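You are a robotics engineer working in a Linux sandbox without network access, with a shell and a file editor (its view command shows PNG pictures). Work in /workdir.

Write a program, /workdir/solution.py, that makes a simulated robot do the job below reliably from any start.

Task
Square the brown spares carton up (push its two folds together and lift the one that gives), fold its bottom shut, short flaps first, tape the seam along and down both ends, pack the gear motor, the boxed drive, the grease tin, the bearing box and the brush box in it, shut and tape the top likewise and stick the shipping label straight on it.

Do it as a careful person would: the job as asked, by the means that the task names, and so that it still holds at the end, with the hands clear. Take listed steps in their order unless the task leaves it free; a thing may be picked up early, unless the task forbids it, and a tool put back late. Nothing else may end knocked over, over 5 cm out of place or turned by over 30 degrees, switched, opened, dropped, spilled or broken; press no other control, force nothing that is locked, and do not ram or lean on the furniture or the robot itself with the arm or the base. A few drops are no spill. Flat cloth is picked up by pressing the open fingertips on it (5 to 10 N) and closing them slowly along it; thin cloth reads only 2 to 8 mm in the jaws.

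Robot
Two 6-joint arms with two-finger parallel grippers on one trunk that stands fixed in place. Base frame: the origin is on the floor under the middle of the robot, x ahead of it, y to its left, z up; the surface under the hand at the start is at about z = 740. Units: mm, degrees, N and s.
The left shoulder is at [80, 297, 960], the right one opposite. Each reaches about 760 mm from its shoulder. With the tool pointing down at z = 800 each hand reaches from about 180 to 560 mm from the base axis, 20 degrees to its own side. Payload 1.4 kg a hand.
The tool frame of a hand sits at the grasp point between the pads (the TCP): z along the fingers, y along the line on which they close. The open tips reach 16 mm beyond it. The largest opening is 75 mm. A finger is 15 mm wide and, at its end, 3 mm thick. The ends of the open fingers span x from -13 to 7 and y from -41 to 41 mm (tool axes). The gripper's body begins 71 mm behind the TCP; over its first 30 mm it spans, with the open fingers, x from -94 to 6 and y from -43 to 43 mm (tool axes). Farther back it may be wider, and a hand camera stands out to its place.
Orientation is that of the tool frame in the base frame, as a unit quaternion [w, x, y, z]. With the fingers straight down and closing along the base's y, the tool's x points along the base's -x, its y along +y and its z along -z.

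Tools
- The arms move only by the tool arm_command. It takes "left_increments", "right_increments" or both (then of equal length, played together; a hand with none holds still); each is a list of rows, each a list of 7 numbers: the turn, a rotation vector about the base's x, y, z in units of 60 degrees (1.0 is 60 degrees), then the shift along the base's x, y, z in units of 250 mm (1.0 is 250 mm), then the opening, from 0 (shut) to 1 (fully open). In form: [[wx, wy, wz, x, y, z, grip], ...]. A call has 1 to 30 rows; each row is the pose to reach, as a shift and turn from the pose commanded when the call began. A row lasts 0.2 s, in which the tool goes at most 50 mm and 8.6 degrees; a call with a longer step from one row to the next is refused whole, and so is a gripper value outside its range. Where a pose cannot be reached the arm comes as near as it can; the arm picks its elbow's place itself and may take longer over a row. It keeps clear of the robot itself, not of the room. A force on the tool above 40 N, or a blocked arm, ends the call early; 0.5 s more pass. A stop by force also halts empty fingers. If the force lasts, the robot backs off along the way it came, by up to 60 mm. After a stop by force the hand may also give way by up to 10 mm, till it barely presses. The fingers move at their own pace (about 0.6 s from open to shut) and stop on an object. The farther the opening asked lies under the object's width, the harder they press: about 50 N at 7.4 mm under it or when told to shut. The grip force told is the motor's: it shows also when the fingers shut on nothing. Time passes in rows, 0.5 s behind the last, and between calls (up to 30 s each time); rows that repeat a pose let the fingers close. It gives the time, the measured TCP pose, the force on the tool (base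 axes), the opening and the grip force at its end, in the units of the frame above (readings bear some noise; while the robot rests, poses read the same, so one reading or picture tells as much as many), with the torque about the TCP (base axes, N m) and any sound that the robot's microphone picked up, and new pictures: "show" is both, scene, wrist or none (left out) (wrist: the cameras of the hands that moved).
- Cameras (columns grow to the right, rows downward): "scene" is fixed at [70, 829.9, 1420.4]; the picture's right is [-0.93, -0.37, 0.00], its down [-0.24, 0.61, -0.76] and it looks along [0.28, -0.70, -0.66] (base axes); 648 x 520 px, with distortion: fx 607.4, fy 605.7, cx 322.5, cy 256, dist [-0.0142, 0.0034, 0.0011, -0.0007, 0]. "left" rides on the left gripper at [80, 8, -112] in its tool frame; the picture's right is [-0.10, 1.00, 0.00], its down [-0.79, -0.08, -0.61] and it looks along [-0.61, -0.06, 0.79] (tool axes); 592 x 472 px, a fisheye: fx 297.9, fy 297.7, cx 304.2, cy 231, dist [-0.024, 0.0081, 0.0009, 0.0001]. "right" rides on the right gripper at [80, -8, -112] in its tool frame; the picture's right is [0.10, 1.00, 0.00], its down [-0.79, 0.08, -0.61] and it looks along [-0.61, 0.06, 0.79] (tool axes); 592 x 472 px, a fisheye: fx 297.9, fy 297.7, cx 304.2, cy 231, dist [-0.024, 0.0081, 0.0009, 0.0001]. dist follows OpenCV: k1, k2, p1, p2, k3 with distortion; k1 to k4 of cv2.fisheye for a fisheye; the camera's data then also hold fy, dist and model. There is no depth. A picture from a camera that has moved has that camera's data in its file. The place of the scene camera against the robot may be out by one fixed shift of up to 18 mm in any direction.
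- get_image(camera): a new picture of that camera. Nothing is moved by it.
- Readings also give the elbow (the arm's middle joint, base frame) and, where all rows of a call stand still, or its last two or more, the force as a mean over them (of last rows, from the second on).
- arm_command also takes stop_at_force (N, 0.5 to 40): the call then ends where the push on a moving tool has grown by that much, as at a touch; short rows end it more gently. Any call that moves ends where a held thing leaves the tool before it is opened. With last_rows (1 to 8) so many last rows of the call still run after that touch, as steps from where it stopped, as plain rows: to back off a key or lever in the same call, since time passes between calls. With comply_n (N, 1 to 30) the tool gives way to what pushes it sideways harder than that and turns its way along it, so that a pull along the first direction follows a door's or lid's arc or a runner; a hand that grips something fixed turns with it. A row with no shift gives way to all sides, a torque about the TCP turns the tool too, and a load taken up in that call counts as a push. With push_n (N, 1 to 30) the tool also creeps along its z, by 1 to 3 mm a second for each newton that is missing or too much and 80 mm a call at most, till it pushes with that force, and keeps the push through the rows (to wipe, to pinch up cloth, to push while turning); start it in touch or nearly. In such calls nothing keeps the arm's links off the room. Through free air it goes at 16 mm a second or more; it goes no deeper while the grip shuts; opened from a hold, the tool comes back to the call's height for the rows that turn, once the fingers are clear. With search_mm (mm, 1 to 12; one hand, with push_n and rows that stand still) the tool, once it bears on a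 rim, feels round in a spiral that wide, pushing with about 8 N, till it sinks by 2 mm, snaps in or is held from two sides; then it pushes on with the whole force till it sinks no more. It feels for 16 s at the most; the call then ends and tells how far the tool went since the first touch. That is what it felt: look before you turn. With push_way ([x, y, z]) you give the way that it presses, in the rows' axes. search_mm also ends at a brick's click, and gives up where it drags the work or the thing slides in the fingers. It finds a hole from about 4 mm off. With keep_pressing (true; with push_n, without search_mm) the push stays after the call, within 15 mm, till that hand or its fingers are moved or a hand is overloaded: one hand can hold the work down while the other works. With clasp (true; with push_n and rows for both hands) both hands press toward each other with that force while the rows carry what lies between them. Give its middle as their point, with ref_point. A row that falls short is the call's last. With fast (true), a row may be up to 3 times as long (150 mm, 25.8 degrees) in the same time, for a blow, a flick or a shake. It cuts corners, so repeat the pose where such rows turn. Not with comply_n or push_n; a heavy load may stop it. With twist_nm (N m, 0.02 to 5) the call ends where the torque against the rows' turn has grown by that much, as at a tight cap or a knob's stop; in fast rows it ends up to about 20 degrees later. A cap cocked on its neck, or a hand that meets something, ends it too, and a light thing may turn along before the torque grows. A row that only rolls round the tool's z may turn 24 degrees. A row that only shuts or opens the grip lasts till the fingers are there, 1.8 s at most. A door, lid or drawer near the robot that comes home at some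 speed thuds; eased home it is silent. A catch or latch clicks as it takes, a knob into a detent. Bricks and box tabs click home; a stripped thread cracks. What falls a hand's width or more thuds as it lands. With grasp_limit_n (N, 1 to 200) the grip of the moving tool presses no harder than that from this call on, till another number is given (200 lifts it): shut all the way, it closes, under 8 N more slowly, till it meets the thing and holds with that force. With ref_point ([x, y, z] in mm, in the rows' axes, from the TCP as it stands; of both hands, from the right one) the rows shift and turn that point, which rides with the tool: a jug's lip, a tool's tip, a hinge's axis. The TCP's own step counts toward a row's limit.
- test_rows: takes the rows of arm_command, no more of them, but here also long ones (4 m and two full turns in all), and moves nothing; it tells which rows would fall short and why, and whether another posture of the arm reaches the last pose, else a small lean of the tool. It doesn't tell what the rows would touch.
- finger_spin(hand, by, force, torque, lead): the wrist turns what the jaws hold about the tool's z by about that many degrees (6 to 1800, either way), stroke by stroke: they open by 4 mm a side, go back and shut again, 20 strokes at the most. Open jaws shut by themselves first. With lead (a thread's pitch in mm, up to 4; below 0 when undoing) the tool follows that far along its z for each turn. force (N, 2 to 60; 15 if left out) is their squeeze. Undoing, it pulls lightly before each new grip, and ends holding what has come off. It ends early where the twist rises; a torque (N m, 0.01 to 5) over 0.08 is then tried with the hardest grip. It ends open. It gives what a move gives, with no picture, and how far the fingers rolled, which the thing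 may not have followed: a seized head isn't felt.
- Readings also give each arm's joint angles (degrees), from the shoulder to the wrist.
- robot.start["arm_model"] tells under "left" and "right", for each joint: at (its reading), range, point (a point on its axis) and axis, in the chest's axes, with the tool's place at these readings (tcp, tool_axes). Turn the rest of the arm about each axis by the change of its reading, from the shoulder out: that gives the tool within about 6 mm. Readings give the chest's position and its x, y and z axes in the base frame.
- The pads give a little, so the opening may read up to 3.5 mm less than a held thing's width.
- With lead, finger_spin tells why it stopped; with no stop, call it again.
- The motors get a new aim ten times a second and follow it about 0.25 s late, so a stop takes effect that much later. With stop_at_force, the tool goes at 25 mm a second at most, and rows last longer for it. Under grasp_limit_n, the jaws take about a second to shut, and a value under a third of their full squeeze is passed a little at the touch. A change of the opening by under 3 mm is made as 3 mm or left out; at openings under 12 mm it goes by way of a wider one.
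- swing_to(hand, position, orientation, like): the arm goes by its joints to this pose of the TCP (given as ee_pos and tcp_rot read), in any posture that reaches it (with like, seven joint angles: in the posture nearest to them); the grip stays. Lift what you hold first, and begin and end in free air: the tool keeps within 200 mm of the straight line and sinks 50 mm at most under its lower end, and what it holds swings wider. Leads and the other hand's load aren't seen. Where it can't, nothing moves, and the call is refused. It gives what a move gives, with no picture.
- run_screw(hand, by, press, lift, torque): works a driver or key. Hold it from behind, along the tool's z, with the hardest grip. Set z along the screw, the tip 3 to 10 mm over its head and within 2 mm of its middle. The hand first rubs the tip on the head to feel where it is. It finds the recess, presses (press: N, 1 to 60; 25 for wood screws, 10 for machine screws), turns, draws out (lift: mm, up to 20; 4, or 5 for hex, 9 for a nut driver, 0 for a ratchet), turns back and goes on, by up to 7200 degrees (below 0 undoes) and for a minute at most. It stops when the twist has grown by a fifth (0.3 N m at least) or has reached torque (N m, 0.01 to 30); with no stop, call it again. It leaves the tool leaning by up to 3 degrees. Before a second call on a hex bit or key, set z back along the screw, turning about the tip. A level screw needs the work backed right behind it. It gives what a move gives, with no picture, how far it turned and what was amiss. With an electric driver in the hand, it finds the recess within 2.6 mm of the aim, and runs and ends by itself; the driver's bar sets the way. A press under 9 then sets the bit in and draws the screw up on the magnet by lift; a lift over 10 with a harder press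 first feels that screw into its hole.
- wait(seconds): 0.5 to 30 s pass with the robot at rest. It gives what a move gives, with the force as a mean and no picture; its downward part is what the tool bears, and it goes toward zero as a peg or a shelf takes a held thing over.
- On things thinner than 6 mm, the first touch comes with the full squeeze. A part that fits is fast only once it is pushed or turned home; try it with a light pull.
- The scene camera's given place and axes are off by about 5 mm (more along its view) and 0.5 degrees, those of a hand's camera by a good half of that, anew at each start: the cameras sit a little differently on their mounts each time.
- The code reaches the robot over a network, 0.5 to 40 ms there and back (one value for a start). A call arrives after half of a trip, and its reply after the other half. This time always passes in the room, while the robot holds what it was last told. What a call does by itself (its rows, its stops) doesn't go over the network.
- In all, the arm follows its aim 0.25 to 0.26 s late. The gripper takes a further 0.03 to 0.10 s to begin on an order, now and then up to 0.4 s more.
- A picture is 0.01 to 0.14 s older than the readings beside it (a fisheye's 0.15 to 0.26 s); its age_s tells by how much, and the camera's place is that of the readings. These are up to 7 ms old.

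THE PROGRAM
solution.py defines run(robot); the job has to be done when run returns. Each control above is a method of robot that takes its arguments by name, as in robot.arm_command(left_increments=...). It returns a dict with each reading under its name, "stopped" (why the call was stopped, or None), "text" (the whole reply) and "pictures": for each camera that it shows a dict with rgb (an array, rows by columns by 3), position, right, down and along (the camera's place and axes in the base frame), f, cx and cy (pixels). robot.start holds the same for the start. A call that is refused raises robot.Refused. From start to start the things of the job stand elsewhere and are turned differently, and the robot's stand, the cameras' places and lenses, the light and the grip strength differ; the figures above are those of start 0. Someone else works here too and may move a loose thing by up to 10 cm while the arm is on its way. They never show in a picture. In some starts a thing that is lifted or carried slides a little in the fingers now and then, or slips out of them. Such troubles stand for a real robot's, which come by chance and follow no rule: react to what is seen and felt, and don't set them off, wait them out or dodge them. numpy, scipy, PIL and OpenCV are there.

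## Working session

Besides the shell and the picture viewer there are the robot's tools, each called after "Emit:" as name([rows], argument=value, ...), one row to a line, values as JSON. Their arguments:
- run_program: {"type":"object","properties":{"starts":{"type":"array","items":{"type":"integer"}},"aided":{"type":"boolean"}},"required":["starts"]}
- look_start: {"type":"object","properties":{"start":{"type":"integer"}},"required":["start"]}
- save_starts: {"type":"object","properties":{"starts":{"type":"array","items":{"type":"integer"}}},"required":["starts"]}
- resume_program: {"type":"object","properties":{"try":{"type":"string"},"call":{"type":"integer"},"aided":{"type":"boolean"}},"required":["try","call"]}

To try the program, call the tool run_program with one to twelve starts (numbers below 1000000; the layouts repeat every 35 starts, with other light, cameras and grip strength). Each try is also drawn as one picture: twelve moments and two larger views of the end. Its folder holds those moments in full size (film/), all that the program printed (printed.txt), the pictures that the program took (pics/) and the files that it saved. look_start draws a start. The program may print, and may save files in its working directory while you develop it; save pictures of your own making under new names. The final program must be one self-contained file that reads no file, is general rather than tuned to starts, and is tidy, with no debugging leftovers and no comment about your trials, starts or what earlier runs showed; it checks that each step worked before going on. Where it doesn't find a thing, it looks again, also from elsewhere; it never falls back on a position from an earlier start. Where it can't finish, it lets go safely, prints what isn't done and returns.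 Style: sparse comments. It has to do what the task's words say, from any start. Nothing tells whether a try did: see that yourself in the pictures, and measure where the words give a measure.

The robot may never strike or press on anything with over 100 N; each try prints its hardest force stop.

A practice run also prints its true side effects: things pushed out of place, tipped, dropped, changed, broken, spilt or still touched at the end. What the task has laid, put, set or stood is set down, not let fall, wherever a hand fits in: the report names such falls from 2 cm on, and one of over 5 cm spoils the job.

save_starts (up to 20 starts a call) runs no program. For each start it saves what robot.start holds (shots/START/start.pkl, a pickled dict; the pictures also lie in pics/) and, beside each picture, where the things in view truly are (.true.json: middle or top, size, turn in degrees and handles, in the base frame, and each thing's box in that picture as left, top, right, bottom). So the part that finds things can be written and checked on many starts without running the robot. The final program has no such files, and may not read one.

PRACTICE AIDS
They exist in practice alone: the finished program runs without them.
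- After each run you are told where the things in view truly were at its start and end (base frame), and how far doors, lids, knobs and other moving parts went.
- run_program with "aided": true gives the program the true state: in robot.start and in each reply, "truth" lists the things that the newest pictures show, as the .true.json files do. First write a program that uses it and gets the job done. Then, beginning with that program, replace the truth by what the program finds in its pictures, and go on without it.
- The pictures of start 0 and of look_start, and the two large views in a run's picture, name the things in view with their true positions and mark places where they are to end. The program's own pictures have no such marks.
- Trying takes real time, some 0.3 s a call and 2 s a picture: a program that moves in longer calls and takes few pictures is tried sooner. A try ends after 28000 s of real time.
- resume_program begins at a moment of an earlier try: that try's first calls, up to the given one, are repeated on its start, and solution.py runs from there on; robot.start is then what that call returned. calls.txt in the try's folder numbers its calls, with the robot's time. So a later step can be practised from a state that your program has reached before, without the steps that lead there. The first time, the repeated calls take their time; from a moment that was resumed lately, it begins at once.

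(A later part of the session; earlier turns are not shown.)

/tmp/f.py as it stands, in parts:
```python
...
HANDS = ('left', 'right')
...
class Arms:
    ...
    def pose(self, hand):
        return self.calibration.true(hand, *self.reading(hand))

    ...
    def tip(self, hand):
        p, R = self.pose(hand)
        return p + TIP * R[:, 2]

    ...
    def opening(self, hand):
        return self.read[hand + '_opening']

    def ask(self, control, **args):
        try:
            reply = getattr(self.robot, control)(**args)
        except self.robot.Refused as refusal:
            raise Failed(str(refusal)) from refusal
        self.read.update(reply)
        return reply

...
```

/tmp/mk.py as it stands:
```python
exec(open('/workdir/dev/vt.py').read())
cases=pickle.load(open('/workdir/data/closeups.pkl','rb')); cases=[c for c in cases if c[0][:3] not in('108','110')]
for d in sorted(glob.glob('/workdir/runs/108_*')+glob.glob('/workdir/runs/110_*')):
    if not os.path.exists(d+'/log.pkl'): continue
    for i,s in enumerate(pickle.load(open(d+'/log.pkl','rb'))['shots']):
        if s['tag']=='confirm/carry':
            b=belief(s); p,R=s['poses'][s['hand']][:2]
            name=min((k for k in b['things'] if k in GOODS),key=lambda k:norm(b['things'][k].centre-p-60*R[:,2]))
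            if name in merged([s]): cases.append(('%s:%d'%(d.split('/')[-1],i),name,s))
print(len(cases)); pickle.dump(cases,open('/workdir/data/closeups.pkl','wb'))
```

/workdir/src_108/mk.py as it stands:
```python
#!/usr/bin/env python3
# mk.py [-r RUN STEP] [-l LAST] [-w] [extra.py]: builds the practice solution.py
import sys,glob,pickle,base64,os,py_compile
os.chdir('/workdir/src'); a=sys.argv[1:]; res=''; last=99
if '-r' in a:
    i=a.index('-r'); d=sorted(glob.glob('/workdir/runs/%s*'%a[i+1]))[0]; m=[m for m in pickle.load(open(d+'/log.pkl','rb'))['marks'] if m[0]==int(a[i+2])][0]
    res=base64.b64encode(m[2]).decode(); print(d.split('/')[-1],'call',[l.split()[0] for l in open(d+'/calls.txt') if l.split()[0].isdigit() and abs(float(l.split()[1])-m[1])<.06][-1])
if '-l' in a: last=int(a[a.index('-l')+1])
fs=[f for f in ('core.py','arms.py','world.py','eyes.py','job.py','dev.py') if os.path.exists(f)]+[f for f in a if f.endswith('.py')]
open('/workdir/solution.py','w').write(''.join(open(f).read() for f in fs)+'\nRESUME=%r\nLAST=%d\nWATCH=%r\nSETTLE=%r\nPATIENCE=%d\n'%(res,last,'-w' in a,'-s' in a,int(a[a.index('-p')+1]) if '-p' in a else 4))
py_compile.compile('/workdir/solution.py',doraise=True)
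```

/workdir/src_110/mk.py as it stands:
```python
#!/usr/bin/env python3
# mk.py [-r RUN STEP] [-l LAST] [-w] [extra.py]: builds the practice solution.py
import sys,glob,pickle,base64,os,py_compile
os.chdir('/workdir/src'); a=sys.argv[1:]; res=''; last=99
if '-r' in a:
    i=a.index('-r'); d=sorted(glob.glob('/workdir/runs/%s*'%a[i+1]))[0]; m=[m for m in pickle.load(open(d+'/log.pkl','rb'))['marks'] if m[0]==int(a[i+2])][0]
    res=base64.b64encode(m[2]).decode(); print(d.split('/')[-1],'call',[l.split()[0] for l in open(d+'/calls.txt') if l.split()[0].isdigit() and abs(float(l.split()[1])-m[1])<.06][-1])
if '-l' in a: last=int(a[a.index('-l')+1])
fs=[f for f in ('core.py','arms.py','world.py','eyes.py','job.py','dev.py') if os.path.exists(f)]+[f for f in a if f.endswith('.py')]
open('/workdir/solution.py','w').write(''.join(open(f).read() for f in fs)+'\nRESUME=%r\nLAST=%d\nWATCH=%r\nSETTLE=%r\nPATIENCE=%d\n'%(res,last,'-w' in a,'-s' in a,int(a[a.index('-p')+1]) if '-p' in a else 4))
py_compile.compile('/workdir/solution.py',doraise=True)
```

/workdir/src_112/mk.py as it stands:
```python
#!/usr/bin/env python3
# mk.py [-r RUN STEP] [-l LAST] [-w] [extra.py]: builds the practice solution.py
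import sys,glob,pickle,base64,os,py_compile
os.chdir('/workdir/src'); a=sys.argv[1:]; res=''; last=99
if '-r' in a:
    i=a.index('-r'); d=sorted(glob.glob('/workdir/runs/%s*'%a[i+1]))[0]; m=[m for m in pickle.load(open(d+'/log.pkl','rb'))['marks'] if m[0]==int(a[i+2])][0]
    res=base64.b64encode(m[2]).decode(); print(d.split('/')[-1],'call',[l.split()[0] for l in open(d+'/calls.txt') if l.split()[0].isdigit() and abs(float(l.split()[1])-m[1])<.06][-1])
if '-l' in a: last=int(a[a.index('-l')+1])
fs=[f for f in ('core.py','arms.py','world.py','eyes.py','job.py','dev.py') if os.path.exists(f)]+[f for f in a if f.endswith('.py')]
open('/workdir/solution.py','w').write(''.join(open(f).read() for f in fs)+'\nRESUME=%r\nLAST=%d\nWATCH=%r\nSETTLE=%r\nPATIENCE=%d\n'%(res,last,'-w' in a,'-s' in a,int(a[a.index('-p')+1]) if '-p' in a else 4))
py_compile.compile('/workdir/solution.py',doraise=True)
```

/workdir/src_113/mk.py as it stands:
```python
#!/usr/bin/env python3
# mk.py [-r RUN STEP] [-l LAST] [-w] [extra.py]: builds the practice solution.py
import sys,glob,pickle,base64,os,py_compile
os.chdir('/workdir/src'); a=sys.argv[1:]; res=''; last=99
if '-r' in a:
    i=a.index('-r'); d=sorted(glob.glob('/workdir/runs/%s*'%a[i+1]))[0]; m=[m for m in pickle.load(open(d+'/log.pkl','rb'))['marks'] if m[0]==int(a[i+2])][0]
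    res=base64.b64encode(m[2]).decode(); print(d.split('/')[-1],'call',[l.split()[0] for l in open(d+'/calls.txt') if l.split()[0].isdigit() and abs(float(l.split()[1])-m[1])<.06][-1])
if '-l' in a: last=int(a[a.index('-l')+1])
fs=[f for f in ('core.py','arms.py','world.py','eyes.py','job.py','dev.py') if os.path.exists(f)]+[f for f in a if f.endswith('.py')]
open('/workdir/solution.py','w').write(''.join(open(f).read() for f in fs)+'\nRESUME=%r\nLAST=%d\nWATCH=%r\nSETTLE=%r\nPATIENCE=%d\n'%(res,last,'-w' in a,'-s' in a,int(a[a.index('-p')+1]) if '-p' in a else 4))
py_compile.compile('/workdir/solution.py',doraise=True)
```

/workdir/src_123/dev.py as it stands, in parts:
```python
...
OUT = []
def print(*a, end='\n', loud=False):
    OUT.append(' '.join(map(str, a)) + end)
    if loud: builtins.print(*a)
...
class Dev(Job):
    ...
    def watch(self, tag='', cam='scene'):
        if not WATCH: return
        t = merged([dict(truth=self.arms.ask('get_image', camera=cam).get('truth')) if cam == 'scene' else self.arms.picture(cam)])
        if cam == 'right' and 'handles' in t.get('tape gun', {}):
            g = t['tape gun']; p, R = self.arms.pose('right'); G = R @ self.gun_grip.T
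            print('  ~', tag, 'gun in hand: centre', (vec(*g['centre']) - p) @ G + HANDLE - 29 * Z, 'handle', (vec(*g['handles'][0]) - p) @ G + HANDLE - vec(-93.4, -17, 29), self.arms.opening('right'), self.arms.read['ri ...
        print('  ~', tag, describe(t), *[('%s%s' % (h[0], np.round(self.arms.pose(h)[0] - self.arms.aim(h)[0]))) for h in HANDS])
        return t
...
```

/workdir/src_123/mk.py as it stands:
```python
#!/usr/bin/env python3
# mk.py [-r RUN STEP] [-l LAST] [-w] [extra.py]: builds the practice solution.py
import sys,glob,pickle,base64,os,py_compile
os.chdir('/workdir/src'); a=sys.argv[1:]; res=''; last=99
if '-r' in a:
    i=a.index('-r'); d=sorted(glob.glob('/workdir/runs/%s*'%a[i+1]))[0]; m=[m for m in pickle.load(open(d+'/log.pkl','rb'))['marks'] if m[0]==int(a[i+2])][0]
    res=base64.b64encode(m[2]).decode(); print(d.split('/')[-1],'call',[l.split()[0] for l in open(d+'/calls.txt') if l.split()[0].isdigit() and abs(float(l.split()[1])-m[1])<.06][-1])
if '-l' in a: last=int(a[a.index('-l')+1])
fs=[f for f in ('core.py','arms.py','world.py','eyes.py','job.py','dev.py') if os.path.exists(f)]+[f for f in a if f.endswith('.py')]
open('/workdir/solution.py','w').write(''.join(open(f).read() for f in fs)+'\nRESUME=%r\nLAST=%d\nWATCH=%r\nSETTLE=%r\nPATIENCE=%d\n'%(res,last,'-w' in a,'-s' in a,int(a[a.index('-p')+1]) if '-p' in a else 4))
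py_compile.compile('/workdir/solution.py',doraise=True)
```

Emit:
run_program(starts=[83], aided=true)

```text
start 83: the program ran to its end; ended at 142 s after 85 calls; force stops 0; side effects: none; picture: runs/124_start83/film.png
truly, at the start (base frame, mm): brown spares carton middle [435.0, 30.0, 742.0], turned -90.0 degrees; gear motor middle [345.0, -478.0, 760.0], turned -80.0 degrees; brown spares carton inside top [390.0, 30.0, 823.0], turned -90.0 degrees; boxed drive middle [335.0, 216.0, 756.0], turned -87.0 degrees; grease tin middle [563.0, -484.0, 760.0], turned 57.0 degrees; bearing box middle [395.0, 381.0, 754.0], turned 145.0 degrees; brush box middle [440.0, 295.0, 751.0], turned 152.0 degrees; shipping label middle [555.0, 245.0, 815.0], turned -90.0 degrees; red tape gun middle [459.0, -346.0, 769.0], turned 10.0 degrees; brown spares carton right bottom flap middle [348.0, -165.0, 745.0], turned to -0.0 degrees (shut 90.0, open 0.0); brown spares carton back bottom flap middle [344.0, -130.0, 751.0], turned to 0.0 degrees (shut 90.0, open 0.0); brown spares carton right wall middle [435.0, -165.0, 745.0], turned to 2.0 degrees (shut 90.0, open 0.0); brown spares carton back wall middle [435.0, -130.0, 751.0], turned to 178.0 degrees (shut 90.0, open 0.0); brown spares carton back top flap middle [526.0, -130.0, 751.0], turned to 0.0 degrees (shut 90.0, open 0.0)
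truly, at the end (base frame, mm): brown spares carton middle [307.0, 0.0, 871.0], turned -86.0 degrees; gear motor middle [345.0, -478.0, 760.0], turned -80.0 degrees; brown spares carton inside top [388.0, 5.0, 916.0], turned -86.0 degrees; boxed drive middle [335.0, 216.0, 756.0], turned -87.0 degrees; grease tin middle [563.0, -484.0, 760.0], turned 57.0 degrees; bearing box middle [395.0, 381.0, 754.0], turned 145.0 degrees; brush box middle [440.0, 295.0, 751.0], turned 152.0 degrees; shipping label middle [555.0, 245.0, 815.0], turned -90.0 degrees; brown spares carton front bottom flap middle [306.0, -1.0, 963.0], turned to -1.5 degrees (shut 90.0, open 0.0); brown spares carton left bottom flap middle [382.0, 78.0, 916.0], turned to 92.6 degrees (shut 90.0, open 0.0); brown spares carton right bottom flap middle [395.0, -74.0, 916.0], turned to 93.1 degrees (shut 90.0, open 0.0); brown spares carton back bottom flap middle [471.0, 4.0, 963.0], turned to -1.5 degrees (shut 90.0, open 0.0); brown spares carton left wall middle [381.0, 118.0, 871.0], turned to 87.6 degrees (shut 90.0, open 0.0); brown spares carton right wall middle [396.0, -115.0, 871.0], turned to 87.6 degrees (shut 90.0, open 0.0); brown spares carton back wall middle [470.0, 4.0, 871.0], turned to 92.4 degrees (shut 90.0, open 0.0); brown spares carton left top flap middle [381.0, 118.0, 784.0], turned to -0.0 degrees (shut 90.0, open 0.0)
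truly, parts that move: brown spares carton right bottom flap turns from 90 (shut) to 0 (open) degrees: -0 at the start, -0 to 144.7 on the way, 93.1 at the end; brown spares carton back bottom flap turns from 90 (shut) to 0 (open) degrees: 0 at the start, -4.9 to 1.5 on the way, -1.5 at the end; brown spares carton right wall turns from 90 (shut) to 0 (open) degrees: 2 at the start, 2 to 91.9 on the way, 87.6 at the end; brown spares carton back wall turns from 90 (shut) to 0 (open) degrees: 178 at the start, 45 to 178 on the way, 92.4 at the end; brown spares carton back top flap turns from 90 (shut) to 0 (open) degrees: 0 at the start, 0 to 0.4 on the way, 0.4 at the end; brown spares carton left bottom flap turns from 90 (shut) to 0 (open) degrees: 0 at the start, 0 to 146.7 on the way, 92.6 at the end; brown spares carton front bottom flap turns from 90 (shut) to 0 (open) degrees: 0 at the start, -4 to 1.3 on the way, -1.5 at the end; brown spares carton left wall turns from 90 (shut) to 0 (open) degrees: 2 at the start, 2 to 135 on the way, 87.6 at the end
```

```bash
cd /workdir; d=$(ls -d runs/124*); head -60 $d/log.txt | cut -c1-260
```

```text
[0] look round t=0
  corner [ 240. -744.] flat(-12,1,0) tape(-12,-1,1) labe(-10,1,0) boxe(-10,3,0) bear(-12,5,3) brus(-11,3,0) grea(-15,0,0) gear(-7,0,0)
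[1] lay the gun ready t=5
  grip 20.0 0.0 33.3
  park [ 323.1 -643.7   23.3] [64.6]
  spot moved [-3. -4.] 0 tape(-16,-6,1)
  spot moved [-3. -5.] 1 tape(-24,-2,1)
[2] square the carton t=27
  slide [ 385.1 -107.8   -0.     8.    -4.7    7.8   -5.3] from [423.  -50.4] 0.0
    fit flat carton 0.84;  seen moved [ 9. -5.] -1 flat(-3,-4,-1) sh0 [] | c[434. -48. 739.] az15 tip80 lean55 w[2.0] 
  dragged [array([ -1. , 141.9,  16.2]), array([  -1.2, -127.9,   11.6])]
    fit flat carton 0.89;  seen moved [16. 14.] 0 flat(-7,0,-1) sh0 [] | c[407. -81. 718.] az1 tip90 lean42 w[2.0] 
    fit flat carton 0.82;  seen moved [ 4. -1.] 1 flat(-3,-1,-1) sh0 [] | c[407. -81. 718.] az1 tip90 lean42 w[2.0] 
  dragged [array([  2.2, 142.4,  14.6]), array([   2.1, -127.4,   11.4])]
    fit flat carton 0.88;  seen moved [11. 10.] 0 flat(-7,1,-1) sh0 [] | c[403. -86. 718.] az1 tip90 lean42 w[2.0] 
  choose l [11.9 -5. ] 15
  choose r [ 8. -5.] 36
    fit flat carton 0.84;  seen moved [3. 1.] 1 flat(-4,2,-1) sh0 [] | c[401. -94. 733.] az17 tip78 lean51 w[2.0] 
  opened 8 384.6 25.3
    fit tube 0.97;  seen moved [ -4. -10.] 1 tube(-5,-2,-1) sh2 [] | c[401. -78. 824.] az7 tip90 lean89 w[91.9] 
[3] stand the carton up t=90
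  stand_up l [44.3 -0.1  0. ] 10
  stand_up r [28.6 -0.1 17.9] 8
    fit carton 0.87;  seen moved [-4. -3.] -1 cart(-2,0,1) sh-6 [-1.  1. -2.  0.] | c[383.  -3. 871.] az88 tip0 lean0 w[83.8] 
[4] fold the short bottom flaps t=115
  fork [29.   0.2  1.3] [12.8]
    fit carton 0.89;  seen moved [ 4. -0.] 4 cart(-3,-5,0) sh-2 [94. -2. 93. -3.] | c[388.   2. 871.] az93 tip0 lean-0 w[87.6] lb=92 rb=93
offsets [-0.9 -0.4 -0.   0.4 -2.3  1.7  0.2  2.9 -1.8] [-2.4  0.3  0.3  3.1 -2.8  2.8  0.2 -1.6  0.6]
wall {'arm_command': 141, 'get_image': 25, 'wait': 18} cpu 15
```

```bash
cd /workdir/src; cat > /tmp/peek.py <<'EOF'
def run(robot):
    job = Dev(robot); job.watch('now')
    for h in HANDS:
        print(h, job.arms.tip(h), job.arms.pose(h)[1][:, 2], job.arms.opening(h)); job.arms.ask('get_image', camera=h)
    builtins.print(''.join(OUT))
EOF
./mk.py -w /tmp/peek.py; diff <(sed -n 55,72p ../runs/123_start83/calls.txt) <(sed -n 55,72p ../runs/124_start83/calls.txt) -y | cut -c1-110; paste ../runs/123_start83/calls.txt ../runs/124_start83/calls.txt | sed -n 1,56p | awk '{print $1,$2,$4,"|",$6,$8}' | tr '\n' ';'
```

```text
55 93.4 s arm_command					      |	55 88.2 s arm_command
56 95.0 s arm_command					      |	56 90.0 s arm_command
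57 95.1 s get_image					      |	57 90.1 s get_image
58 95.1 s get_image					      |	58 90.1 s get_image
59 97.3 s arm_command					      |	59 92.1 s arm_command
60 103.1 s arm_command					      |	60 97.4 s arm_command
61 108.1 s arm_command					      |	61 102.4 s arm_command
62 109.6 s arm_command					      |	62 103.9 s arm_command
63 112.0 s arm_command					      |	63 106.4 s arm_command
64 115.5 s arm_command					      |	64 110.1 s arm_command
65 116.8 s arm_command					      |	65 111.4 s arm_command
66 118.3 s arm_command					      |	66 112.7 s arm_command
67 121.0 s arm_command					      |	67 115.3 s arm_command
68 121.1 s get_image					      |	68 115.3 s get_image
69 121.1 s get_image					      |	69 115.4 s get_image
70 128.8 s arm_command					      |	70 122.1 s arm_command
71 130.0 s arm_command					      |	71 123.2 s arm_command
72 131.2 s arm_command					      |	72 124.3 s arm_command
1 1.6 arm_command | 1.7 arm_command;2 1.6 get_image | 1.7 get_image;3 1.7 get_image | 1.8 get_image;4 2.9 arm_command | 2.9 arm_command;5 2.9 get_image | 3.0 get_image;6 3.0 get_image | 3.0 get_image;7 4.6 arm_command | 4.6 arm_command;8 4.6 get_image | 4.6 get_image;9 4.7 get_image | 4.7 get_image;10 15.8 arm_command | 12.5 arm_command;11 15.9 get_image | 12.5 get_image;12 18.7 arm_command | 15.1 arm_command;13 19.5 arm_command | 15.8 arm_command;14 21.0 arm_command | 17.6 arm_command;15 22.9 arm_command | 19.5 arm_command;16 25.1 arm_command | 21.6 arm_command;17 26.4 arm_command | 23.0 arm_command;18 27.9 arm_command | 24.5 arm_command;19 29.3 arm_command | 25.9 arm_command;20 30.6 arm_command | 27.2 arm_command;21 30.7 get_image | 27.2 get_image;22 36.2 arm_command | 32.0 arm_command;23 36.3 get_image | 32.0 get_image;24 36.3 get_image | 32.1 get_image;25 38.7 arm_command | 34.4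 arm_command;26 41.2 arm_command | 37.0 arm_command;27 43.2 arm_command | 38.9 arm_command;28 44.6 arm_command | 40.3 arm_command;29 44.6 get_image | 40.3 get_image;30 44.7 get_image | 40.4 get_image;31 46.4 arm_command | 41.9 arm_command;32 46.4 get_image | 41.9 get_image;33 46.5 get_image | 42.0 get_image;34 48.8 arm_command | 44.3 arm_command;35 50.6 arm_command | 46.0 arm_command;36 52.5 arm_command | 48.0 arm_command;37 54.0 arm_command | 49.4 arm_command;38 54.1 get_image | 49.4 get_image;39 54.1 get_image | 49.5 get_image;40 56.4 arm_command | 51.5 arm_command;41 56.5 get_image | 51.5 get_image;42 56.5 get_image | 51.5 get_image;43 58.1 arm_command | 53.0 arm_command;44 60.4 arm_command | 55.4 arm_command;45 61.4 arm_command | 56.2 arm_command;46 62.1 arm_command | 57.0 arm_command;47 64.0 arm_command | 58.9 arm_command;48 65.2 arm_command | 60.0 arm_command;49 70.5 arm_command | 65.4 arm_command;50 73.1 arm_command | 67.9 arm_command;51 75.9 arm_command | 70.7 arm_command;52 78.6 arm_command | 73.4 arm_command;53 81.5 arm_command | 76.4 arm_command;54 90.1 wait | 84.9 wait;55 93.4 arm_command | 88.2 arm_command;56 95.0 arm_command | 90.0 arm_command;
```

Emit:
resume_program(try="123_start83", call=69, aided=true)

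```text
start 83: the program ran to its end; ended at 121 s after 3 calls; force stops 0; side effects: none; picture: runs/125_start83/film.png
truly, at the start (base frame, mm): brown spares carton middle [435.0, 30.0, 742.0], turned -90.0 degrees; gear motor middle [345.0, -478.0, 760.0], turned -80.0 degrees; brown spares carton inside top [390.0, 30.0, 823.0], turned -90.0 degrees; boxed drive middle [335.0, 216.0, 756.0], turned -87.0 degrees; grease tin middle [563.0, -484.0, 760.0], turned 57.0 degrees; bearing box middle [395.0, 381.0, 754.0], turned 145.0 degrees; brush box middle [440.0, 295.0, 751.0], turned 152.0 degrees; shipping label middle [555.0, 245.0, 815.0], turned -90.0 degrees; red tape gun middle [459.0, -346.0, 769.0], turned 10.0 degrees; brown spares carton right bottom flap middle [348.0, -165.0, 745.0], turned to -0.0 degrees (shut 90.0, open 0.0); brown spares carton back bottom flap middle [344.0, -130.0, 751.0], turned to 0.0 degrees (shut 90.0, open 0.0); brown spares carton right wall middle [435.0, -165.0, 745.0], turned to 2.0 degrees (shut 90.0, open 0.0); brown spares carton back wall middle [435.0, -130.0, 751.0], turned to 178.0 degrees (shut 90.0, open 0.0); brown spares carton back top flap middle [526.0, -130.0, 751.0], turned to 0.0 degrees (shut 90.0, open 0.0)
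truly, at the end (base frame, mm): brown spares carton middle [295.0, 10.0, 871.0], turned -90.0 degrees; gear motor middle [345.0, -478.0, 760.0], turned -80.0 degrees; brown spares carton inside top [377.0, 10.0, 916.0], turned -90.0 degrees; boxed drive middle [335.0, 216.0, 756.0], turned -87.0 degrees; grease tin middle [563.0, -484.0, 760.0], turned 57.0 degrees; bearing box middle [395.0, 381.0, 754.0], turned 145.0 degrees; brush box middle [440.0, 295.0, 751.0], turned 152.0 degrees; shipping label middle [555.0, 245.0, 815.0], turned -90.0 degrees; brown spares carton right bottom flap middle [376.0, -115.0, 959.0], turned to -0.0 degrees (shut 90.0, open 0.0); brown spares carton front bottom flap middle [296.0, 10.0, 963.0], turned to 1.2 degrees (shut 90.0, open 0.0); brown spares carton left bottom flap middle [376.0, 118.0, 959.0], turned to 0.0 degrees (shut 90.0, open 0.0); brown spares carton back bottom flap middle [457.0, -7.0, 963.0], turned to 1.3 degrees (shut 90.0, open 0.0); brown spares carton right wall middle [377.0, -115.0, 871.0], turned to 83.7 degrees (shut 90.0, open 0.0); brown spares carton left wall middle [376.0, 118.0, 871.0], turned to 83.7 degrees (shut 90.0, open 0.0); brown spares carton back wall middle [458.0, -7.0, 871.0], turned to 96.3 degrees (shut 90.0, open 0.0); brown spares carton right top flap middle [376.0, -115.0, 784.0], turned to -0.0 degrees (shut 90.0, open 0.0)
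truly, parts that move: brown spares carton right bottom flap turns from 90 (shut) to 0 (open) degrees: -0 at the start, -0 to -0 on the way, -0 at the end; brown spares carton back bottom flap turns from 90 (shut) to 0 (open) degrees: 0 at the start, -5.3 to 1.8 on the way, 1.3 at the end; brown spares carton right wall turns from 90 (shut) to 0 (open) degrees: 2 at the start, 2 to 135 on the way, 83.7 at the end; brown spares carton back wall turns from 90 (shut) to 0 (open) degrees: 178 at the start, 45 to 178 on the way, 96.3 at the end; brown spares carton back top flap turns from 90 (shut) to 0 (open) degrees: 0 at the start, 0 to 0.7 on the way, 0.7 at the end; brown spares carton left bottom flap turns from 90 (shut) to 0 (open) degrees: 0 at the start, 0 to 0 on the way, 0 at the end; brown spares carton front bottom flap turns from 90 (shut) to 0 (open) degrees: 0 at the start, 0 to 1.3 on the way, 1.2 at the end; brown spares carton left wall turns from 90 (shut) to 0 (open) degrees: 2 at the start, 2 to 135 on the way, 83.7 at the end
  ~ now c[377.   2. 871.] az88 tip0 lean0 w[83.7]  l[0. 0. 0.] r[0. 0. 0.]
left [ 312.7   62.3 1091.8] [ 0.4 -0.2 -0.9] 0.0
right [ 352.4  -99.1 1084.2] [ 0.1  0.6 -0.8] 0.0
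```

Emit:
resume_program(try="123_start83", call=70, aided=true)

```text
start 83: the program ran to its end; ended at 129 s after 3 calls; force stops 0; side effects: none; picture: runs/126_start83/film.png
truly, at the start (base frame, mm): brown spares carton middle [435.0, 30.0, 742.0], turned -90.0 degrees; gear motor middle [345.0, -478.0, 760.0], turned -80.0 degrees; brown spares carton inside top [390.0, 30.0, 823.0], turned -90.0 degrees; boxed drive middle [335.0, 216.0, 756.0], turned -87.0 degrees; grease tin middle [563.0, -484.0, 760.0], turned 57.0 degrees; bearing box middle [395.0, 381.0, 754.0], turned 145.0 degrees; brush box middle [440.0, 295.0, 751.0], turned 152.0 degrees; shipping label middle [555.0, 245.0, 815.0], turned -90.0 degrees; red tape gun middle [459.0, -346.0, 769.0], turned 10.0 degrees; brown spares carton right bottom flap middle [348.0, -165.0, 745.0], turned to -0.0 degrees (shut 90.0, open 0.0); brown spares carton back bottom flap middle [344.0, -130.0, 751.0], turned to 0.0 degrees (shut 90.0, open 0.0); brown spares carton right wall middle [435.0, -165.0, 745.0], turned to 2.0 degrees (shut 90.0, open 0.0); brown spares carton back wall middle [435.0, -130.0, 751.0], turned to 178.0 degrees (shut 90.0, open 0.0); brown spares carton back top flap middle [526.0, -130.0, 751.0], turned to 0.0 degrees (shut 90.0, open 0.0)
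truly, at the end (base frame, mm): brown spares carton middle [295.0, 10.0, 871.0], turned -90.0 degrees; gear motor middle [345.0, -478.0, 760.0], turned -80.0 degrees; brown spares carton inside top [377.0, 10.0, 916.0], turned -90.0 degrees; boxed drive middle [335.0, 216.0, 756.0], turned -87.0 degrees; grease tin middle [563.0, -484.0, 760.0], turned 57.0 degrees; bearing box middle [395.0, 381.0, 754.0], turned 145.0 degrees; brush box middle [440.0, 295.0, 751.0], turned 152.0 degrees; shipping label middle [555.0, 245.0, 815.0], turned -90.0 degrees; brown spares carton right bottom flap middle [376.0, -115.0, 959.0], turned to -0.0 degrees (shut 90.0, open 0.0); brown spares carton left bottom flap middle [376.0, 118.0, 959.0], turned to 0.0 degrees (shut 90.0, open 0.0); brown spares carton right wall middle [377.0, -115.0, 871.0], turned to 83.7 degrees (shut 90.0, open 0.0); brown spares carton left wall middle [376.0, 118.0, 871.0], turned to 83.7 degrees (shut 90.0, open 0.0); brown spares carton right top flap middle [376.0, -115.0, 784.0], turned to -0.0 degrees (shut 90.0, open 0.0); brown spares carton left top flap middle [376.0, 118.0, 784.0], turned to 0.0 degrees (shut 90.0, open 0.0); brown spares carton front bottom flap middle [296.0, 10.0, 963.0], turned to 1.2 degrees (shut 90.0, open 0.0); brown spares carton back bottom flap middle [457.0, -7.0, 963.0], turned to 1.3 degrees (shut 90.0, open 0.0)
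truly, parts that move: brown spares carton right bottom flap turns from 90 (shut) to 0 (open) degrees: -0 at the start, -0 to -0 on the way, -0 at the end; brown spares carton back bottom flap turns from 90 (shut) to 0 (open) degrees: 0 at the start, 0 to 1.3 on the way, 1.3 at the end; brown spares carton right wall turns from 90 (shut) to 0 (open) degrees: 2 at the start, 2 to 83.7 on the way, 83.7 at the end; brown spares carton back wall turns from 90 (shut) to 0 (open) degrees: 178 at the start, 96.3 to 178 on the way, 96.3 at the end; brown spares carton back top flap turns from 90 (shut) to 0 (open) degrees: 0 at the start, 0 to 0 on the way, 0 at the end; brown spares carton front bottom flap turns from 90 (shut) to 0 (open) degrees: 1.2 at the start, 1.2 to 1.2 on the way, 1.2 at the end; brown spares carton left bottom flap turns from 90 (shut) to 0 (open) degrees: 0 at the start, 0 to 0 on the way, 0 at the end; brown spares carton left wall turns from 90 (shut) to 0 (open) degrees: 83.7 at the start, 83.7 to 83.7 on the way, 83.7 at the end
  ~ now c[376.   2. 871.] az88 tip0 lean-0 w[83.7]  l[0. 0. 0.] r[0. 0. 0.]
left [353.4 175.9 933.7] [ 0.  -0.7 -0.7] 74.5
right [ 361.5 -168.5  937. ] [ 0.1  0.7 -0.7] 74.8
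```

Emit:
resume_program(try="123_start83", call=72, aided=true)

```text
start 83: the program ran to its end; ended at 131 s after 3 calls; force stops 0; side effects: so carton left bottom is still touched; so carton front bottom is still touched; picture: runs/127_start83/film.png
truly, at the start (base frame, mm): brown spares carton middle [435.0, 30.0, 742.0], turned -90.0 degrees; gear motor middle [345.0, -478.0, 760.0], turned -80.0 degrees; brown spares carton inside top [390.0, 30.0, 823.0], turned -90.0 degrees; boxed drive middle [335.0, 216.0, 756.0], turned -87.0 degrees; grease tin middle [563.0, -484.0, 760.0], turned 57.0 degrees; bearing box middle [395.0, 381.0, 754.0], turned 145.0 degrees; brush box middle [440.0, 295.0, 751.0], turned 152.0 degrees; shipping label middle [555.0, 245.0, 815.0], turned -90.0 degrees; red tape gun middle [459.0, -346.0, 769.0], turned 10.0 degrees; brown spares carton right bottom flap middle [348.0, -165.0, 745.0], turned to -0.0 degrees (shut 90.0, open 0.0); brown spares carton back bottom flap middle [344.0, -130.0, 751.0], turned to 0.0 degrees (shut 90.0, open 0.0); brown spares carton right wall middle [435.0, -165.0, 745.0], turned to 2.0 degrees (shut 90.0, open 0.0); brown spares carton back wall middle [435.0, -130.0, 751.0], turned to 178.0 degrees (shut 90.0, open 0.0); brown spares carton back top flap middle [526.0, -130.0, 751.0], turned to 0.0 degrees (shut 90.0, open 0.0)
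truly, at the end (base frame, mm): brown spares carton middle [295.0, 7.0, 871.0], turned -54.0 degrees; gear motor middle [345.0, -478.0, 760.0], turned -80.0 degrees; boxed drive middle [335.0, 216.0, 756.0], turned -87.0 degrees; grease tin middle [563.0, -484.0, 760.0], turned 57.0 degrees; bearing box middle [395.0, 381.0, 754.0], turned 145.0 degrees; brush box middle [440.0, 295.0, 751.0], turned 152.0 degrees; shipping label middle [555.0, 245.0, 815.0], turned -90.0 degrees; brown spares carton left bottom flap middle [308.0, 94.0, 959.0], turned to 2.9 degrees (shut 90.0, open 0.0); brown spares carton right bottom flap middle [444.0, -92.0, 959.0], turned to 1.2 degrees (shut 90.0, open 0.0); brown spares carton left wall middle [308.0, 96.0, 871.0], turned to 48.5 degrees (shut 90.0, open 0.0); brown spares carton right wall middle [444.0, -93.0, 871.0], turned to 48.5 degrees (shut 90.0, open 0.0); brown spares carton front bottom flap middle [294.0, 7.0, 963.0], turned to -0.8 degrees (shut 90.0, open 0.0); brown spares carton back bottom flap middle [458.0, -4.0, 963.0], turned to -1.1 degrees (shut 90.0, open 0.0); brown spares carton left top flap middle [308.0, 96.0, 784.0], turned to 0.0 degrees (shut 90.0, open 0.0); brown spares carton back wall middle [457.0, -4.0, 871.0], turned to 131.5 degrees (shut 90.0, open 0.0); brown spares carton right top flap middle [444.0, -93.0, 784.0], turned to -0.0 degrees (shut 90.0, open 0.0)
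truly, parts that move: brown spares carton right bottom flap turns from 90 (shut) to 0 (open) degrees: -0 at the start, -0 to 2.5 on the way, 1.2 at the end; brown spares carton back bottom flap turns from 90 (shut) to 0 (open) degrees: 0 at the start, -1.1 to 1.3 on the way, -1.1 at the end; brown spares carton right wall turns from 90 (shut) to 0 (open) degrees: 2 at the start, 2 to 83.7 on the way, 48.5 at the end; brown spares carton back wall turns from 90 (shut) to 0 (open) degrees: 178 at the start, 96.3 to 178 on the way, 131.5 at the end; brown spares carton back top flap turns from 90 (shut) to 0 (open) degrees: 0 at the start, 0 to 0 on the way, 0 at the end; brown spares carton front bottom flap turns from 90 (shut) to 0 (open) degrees: 1.2 at the start, -0.8 to 1.2 on the way, -0.8 at the end; brown spares carton left bottom flap turns from 90 (shut) to 0 (open) degrees: 0 at the start, 0 to 2.9 on the way, 2.9 at the end; brown spares carton left wall turns from 90 (shut) to 0 (open) degrees: 83.7 at the start, 48.5 to 83.7 on the way, 48.5 at the end
  ~ now c[372.  -1. 872.] az113 tip3 lean-3 w[48.5] lb=2 l[0. 0. 0.] r[0. 0. 0.]
left [352.7 118.1 927.7] [ 0.  -0.7 -0.7] 74.5
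right [ 358.7 -107.1  933.6] [ 0.1  0.7 -0.7] 74.8
```

Emit:
resume_program(try="123_start83", call=78, aided=true)

```text
start 83: the program ran to its end; ended at 142 s after 3 calls; force stops 0; side effects: so carton back bottom is still touched; so carton front bottom is still touched; picture: runs/128_start83/film.png
truly, at the start (base frame, mm): brown spares carton middle [435.0, 30.0, 742.0], turned -90.0 degrees; gear motor middle [345.0, -478.0, 760.0], turned -80.0 degrees; brown spares carton inside top [390.0, 30.0, 823.0], turned -90.0 degrees; boxed drive middle [335.0, 216.0, 756.0], turned -87.0 degrees; grease tin middle [563.0, -484.0, 760.0], turned 57.0 degrees; bearing box middle [395.0, 381.0, 754.0], turned 145.0 degrees; brush box middle [440.0, 295.0, 751.0], turned 152.0 degrees; shipping label middle [555.0, 245.0, 815.0], turned -90.0 degrees; red tape gun middle [459.0, -346.0, 769.0], turned 10.0 degrees; brown spares carton right bottom flap middle [348.0, -165.0, 745.0], turned to -0.0 degrees (shut 90.0, open 0.0); brown spares carton back bottom flap middle [344.0, -130.0, 751.0], turned to 0.0 degrees (shut 90.0, open 0.0); brown spares carton right wall middle [435.0, -165.0, 745.0], turned to 2.0 degrees (shut 90.0, open 0.0); brown spares carton back wall middle [435.0, -130.0, 751.0], turned to 178.0 degrees (shut 90.0, open 0.0); brown spares carton back top flap middle [526.0, -130.0, 751.0], turned to 0.0 degrees (shut 90.0, open 0.0)
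truly, at the end (base frame, mm): brown spares carton middle [386.0, -56.0, 871.0], turned -21.0 degrees; gear motor middle [345.0, -478.0, 760.0], turned -80.0 degrees; boxed drive middle [335.0, 216.0, 756.0], turned -87.0 degrees; grease tin middle [563.0, -484.0, 760.0], turned 57.0 degrees; bearing box middle [395.0, 381.0, 754.0], turned 145.0 degrees; brush box middle [440.0, 295.0, 751.0], turned 152.0 degrees; shipping label middle [555.0, 245.0, 815.0], turned -90.0 degrees; brown spares carton left wall middle [341.0, 39.0, 871.0], turned to 59.5 degrees (shut 90.0, open 0.0); brown spares carton front bottom flap middle [387.0, -55.0, 963.0], turned to 1.4 degrees (shut 90.0, open 0.0); brown spares carton front top flap middle [386.0, -55.0, 780.0], turned to 0.2 degrees (shut 90.0, open 0.0); brown spares carton left bottom flap middle [341.0, 38.0, 959.0], turned to 1.3 degrees (shut 90.0, open 0.0); brown spares carton left top flap middle [341.0, 39.0, 784.0], turned to 0.0 degrees (shut 90.0, open 0.0); brown spares carton back wall middle [512.0, 48.0, 871.0], turned to 120.5 degrees (shut 90.0, open 0.0); brown spares carton back bottom flap middle [512.0, 48.0, 963.0], turned to -0.1 degrees (shut 90.0, open 0.0); brown spares carton back top flap middle [512.0, 48.0, 780.0], turned to 0.8 degrees (shut 90.0, open 0.0); brown spares carton right wall middle [558.0, -46.0, 871.0], turned to 59.5 degrees (shut 90.0, open 0.0)
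truly, parts that move: brown spares carton right bottom flap turns from 90 (shut) to 0 (open) degrees: -0 at the start, -0 to 2.5 on the way, 1.2 at the end; brown spares carton back bottom flap turns from 90 (shut) to 0 (open) degrees: 0 at the start, -1.1 to 1.3 on the way, -0.1 at the end; brown spares carton right wall turns from 90 (shut) to 0 (open) degrees: 2 at the start, 2 to 83.7 on the way, 59.5 at the end; brown spares carton back wall turns from 90 (shut) to 0 (open) degrees: 178 at the start, 96.3 to 178 on the way, 120.5 at the end; brown spares carton back top flap turns from 90 (shut) to 0 (open) degrees: 0 at the start, 0 to 0.8 on the way, 0.8 at the end; brown spares carton front bottom flap turns from 90 (shut) to 0 (open) degrees: 1.2 at the start, -0.8 to 1.4 on the way, 1.4 at the end; brown spares carton left bottom flap turns from 90 (shut) to 0 (open) degrees: 0 at the start, 0 to 2.9 on the way, 1.3 at the end; brown spares carton left wall turns from 90 (shut) to 0 (open) degrees: 83.7 at the start, 43.8 to 83.7 on the way, 59.5 at the end
  ~ now c[444. -13. 871.] az-37 tip0 lean0 w[59.5]  l[0. 0. 0.] r[0. 0. 0.]
left [354.6 123.  856.4] [ 0.1 -0.3 -1. ] 74.5
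right [ 361.7 -106.9  861.9] [ 0.1  0.3 -0.9] 74.8
```

```bash
cd /workdir; cp final_123.py solution.py; for d in runs/11[12]_* runs/114_*; do echo -n "${d#runs/} "; grep -A14 '^\[3\]' $d/log.txt | grep -B20 -m1 '^\[4\]' | grep -o 'sh-\?[0-9]* \|w\[[0-9.]*\]' | tr '\n' ' '; grep -A6 '^\[4\]' $d/log.txt | grep -o 'fork \[[^]]*\]\|w\[[0-9.]*\]' | head -2| tr '\n' ' '; echo; done; python3 - <<'EOF'
import glob,cv2,numpy as np,os
ims=[]
for n in [82]+list(range(84,94)):
    d='runs/123_start%d'%n; f=sorted(glob.glob(d+'/film/*.png'))[-1]
    im=cv2.imread(f)[60:400,120:540]; cv2.putText(im,str(n),(5,22),0,.8,(0,255,255),2); ims.append(im)
    print(n,os.path.getsize(d+'/printed.txt') if os.path.exists(d+'/printed.txt') else None,end='; ')
ims.append(0*ims[0]); cv2.imwrite('/tmp/m.png',np.vstack([np.hstack(ims[i:i+4]) for i in range(0,12,4)]))
EOF
```

```text
111_start0 sh-3  w[86.1] fork [28.7  0.   0.5] w[87.8] 
111_start1 sh-2  w[87.4] fork [28.8 -0.   0.2] w[89.2] 
111_start10 sh-2  w[87.2] fork [30.1  0.3  0.5] w[87.8] 
111_start11 sh-4  w[85.5] fork [28.9  0.2  0.8] w[87.9] 
111_start12 sh-3  w[86.9] fork [29.5  0.3  0.5] w[87.7] 
111_start2 sh2  w[91.4] fork [15.6 11.9  8.7] w[87.0] 
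111_start3 sh2  w[92.0] fork [17.9  7.1  6.3] w[87.8] 
111_start5 sh-3  w[86.8] fork [29.1 -0.   0.4] w[88.3] 
111_start6 sh-4  w[85.2] fork [26.4  1.1  1.9] w[87.6] 
111_start7 sh-3  w[86.5] fork [28.6  0.   0.3] w[88.6] 
111_start8 sh-3  w[86.7] fork [19.5  4.8  5.8] w[89.1] 
111_start9 sh-3  w[86.6] w[86.4] fork [24.7  2.3  3.3] 
112_start48 sh-6  w[83.0] fork [29.8  0.1  0.7] w[87.5] 
112_start49 sh-5  w[85.0] fork [23.5  2.2  3.6] w[87.5] 
112_start50 sh-6  w[83.9] fork [24.7  1.8  3.2] w[87.7] 
112_start51 sh-2  w[87.2] fork [28.8  0.1  0.6] w[88.0] 
112_start52 sh-2  w[87.2] fork [29.   0.3  0.6] w[88.8] 
112_start54 sh-3  w[86.7] fork [28.7  0.   0.5] w[87.9] 
112_start55 sh-3  w[86.9] fork [28.9  0.2  0.5] w[88.4] 
112_start56 sh-5  w[84.3] fork [28.8  0.4  1. ] w[87.6] 
112_start58 sh-3  w[87.1] fork [24.6  2.1  2.9] w[88.5] 
112_start61 sh0  w[90.0] fork [15.4 12.6  7.4] w[89.3] 
112_start62 sh2  w[92.3] fork [29.1  0.8  0.4] w[90.2] 
112_start64 sh-3  w[86.7] fork [27.3  1.3  1.9] w[88.5] 
114_start75 sh-2  w[87.3] fork [28.6  0.   0.3] w[88.3] 
114_start78 sh-2  w[87.4] fork [24.6  2.1  2.9] w[87.9] 
82 0; 84 0; 85 0; 86 0; 87 0; 88 0; 89 0; 90 0; 91 0; 92 0; 93 0; 
```

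View /tmp/m.png

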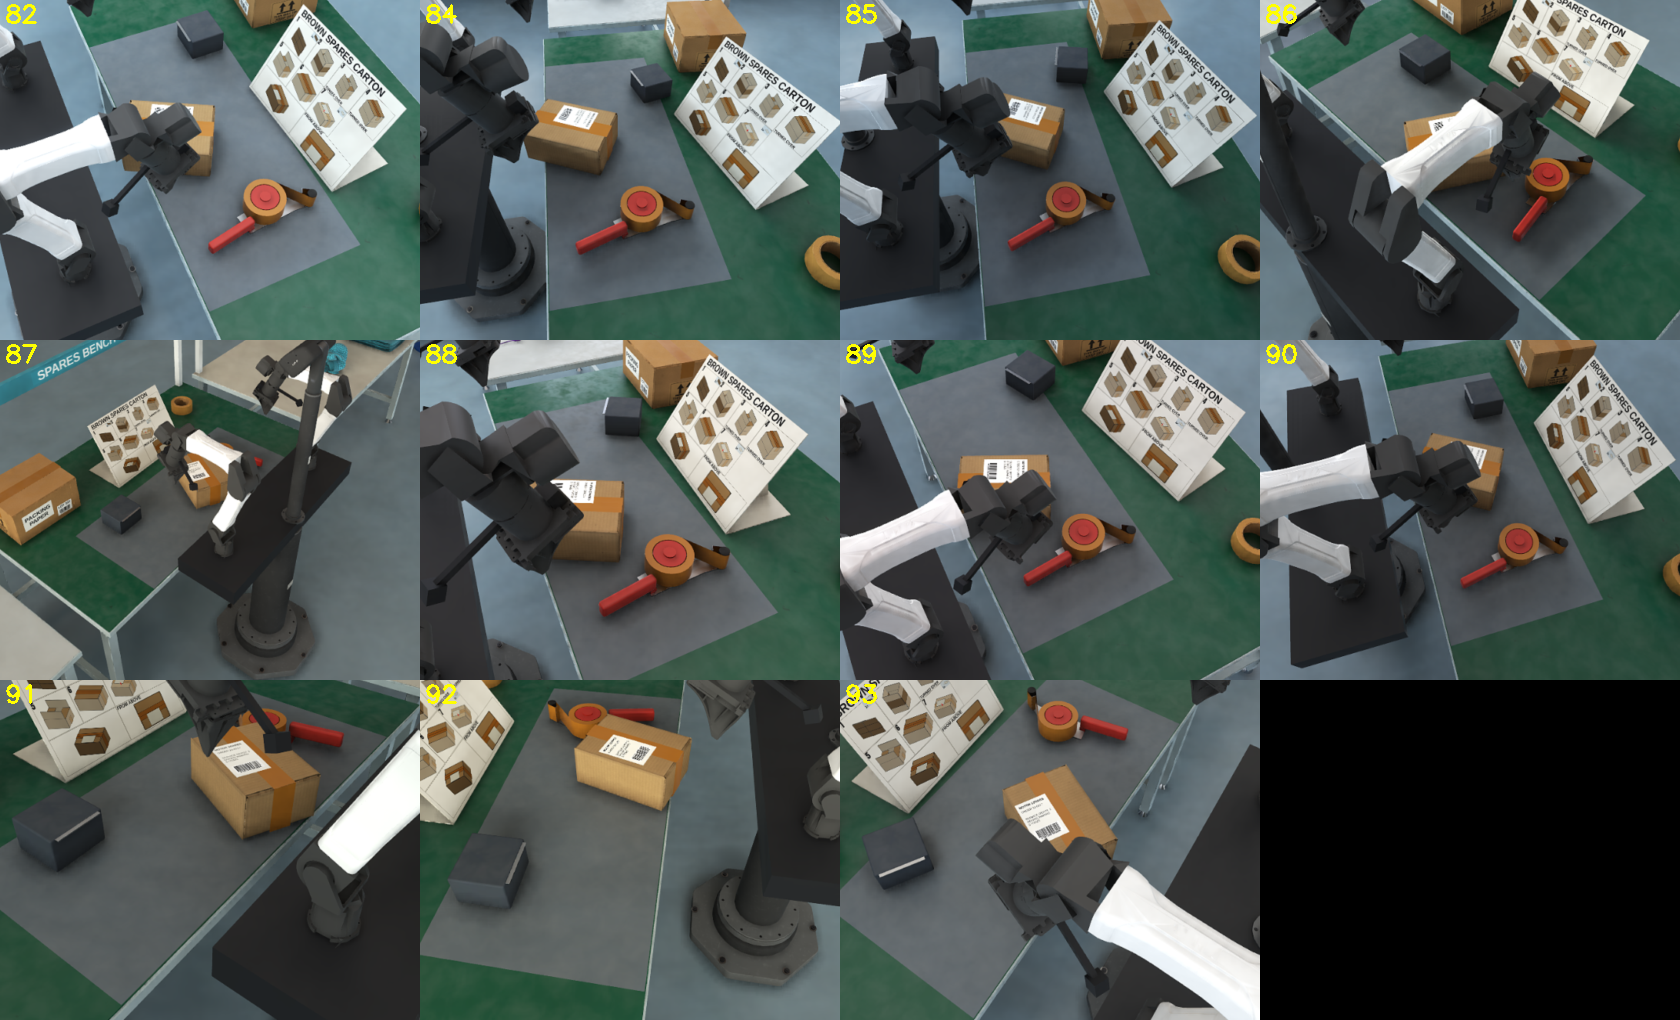

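```bash
cd /workdir; cmp solution.py final_123.py && echo same; wc solution.py; ls; ls src dev
```

```text
same
  2045  13816 104717 solution.py
__pycache__
data
dev
final_123.py
pics
runs
shots
solution.py
src
src_108
src_110
src_112
src_113
src_123
start0
dev:
L.py
camerr.py
cart.py
closetest.py
dry.py
dryall.sh
drypatch.py
e1.py
e10.py
e11.py
e12.py
e13.py
e14.py
e15.py
e16.py
e17.py
e18.py
e19.py
e2.py
e20.py
e21.py
e22.py
e23.py
e24.py
e3.py
e4.py
e5.py
e6.py
e7.py
e8.py
e9.py
errs.py
flex.py
flip.py
fold.py
geo.py
gunlib.py
kin.py
lab.py
lab2.py
lab3.py
lab4.py
lab5.py
lastpics.py
lay.py
legs.py
lib0.py
mk.sh
mont.py
opt.py
optl.py
ortho.py
plan.py
pr.sh
rect.py
replay.py
resume.py
rs.py
s1.py
s10.py
s11.py
s12.py
s13.py
s14.py
s2.py
s3.py
s4.py
s5.py
s6.py
s7.py
s8.py
s9.py
sh.py
shape.py
sil.py
sq.py
sub.py
survey.py
survtest.py
t1.py
tapescan.py
top.py
trk.py
vt.py
wrapl.py
x1.py
x2.py

src:
arms.py
core.py
dev.py
eyes.py
final.py
job.py
mk.py
mkfinal.py
world.py
```

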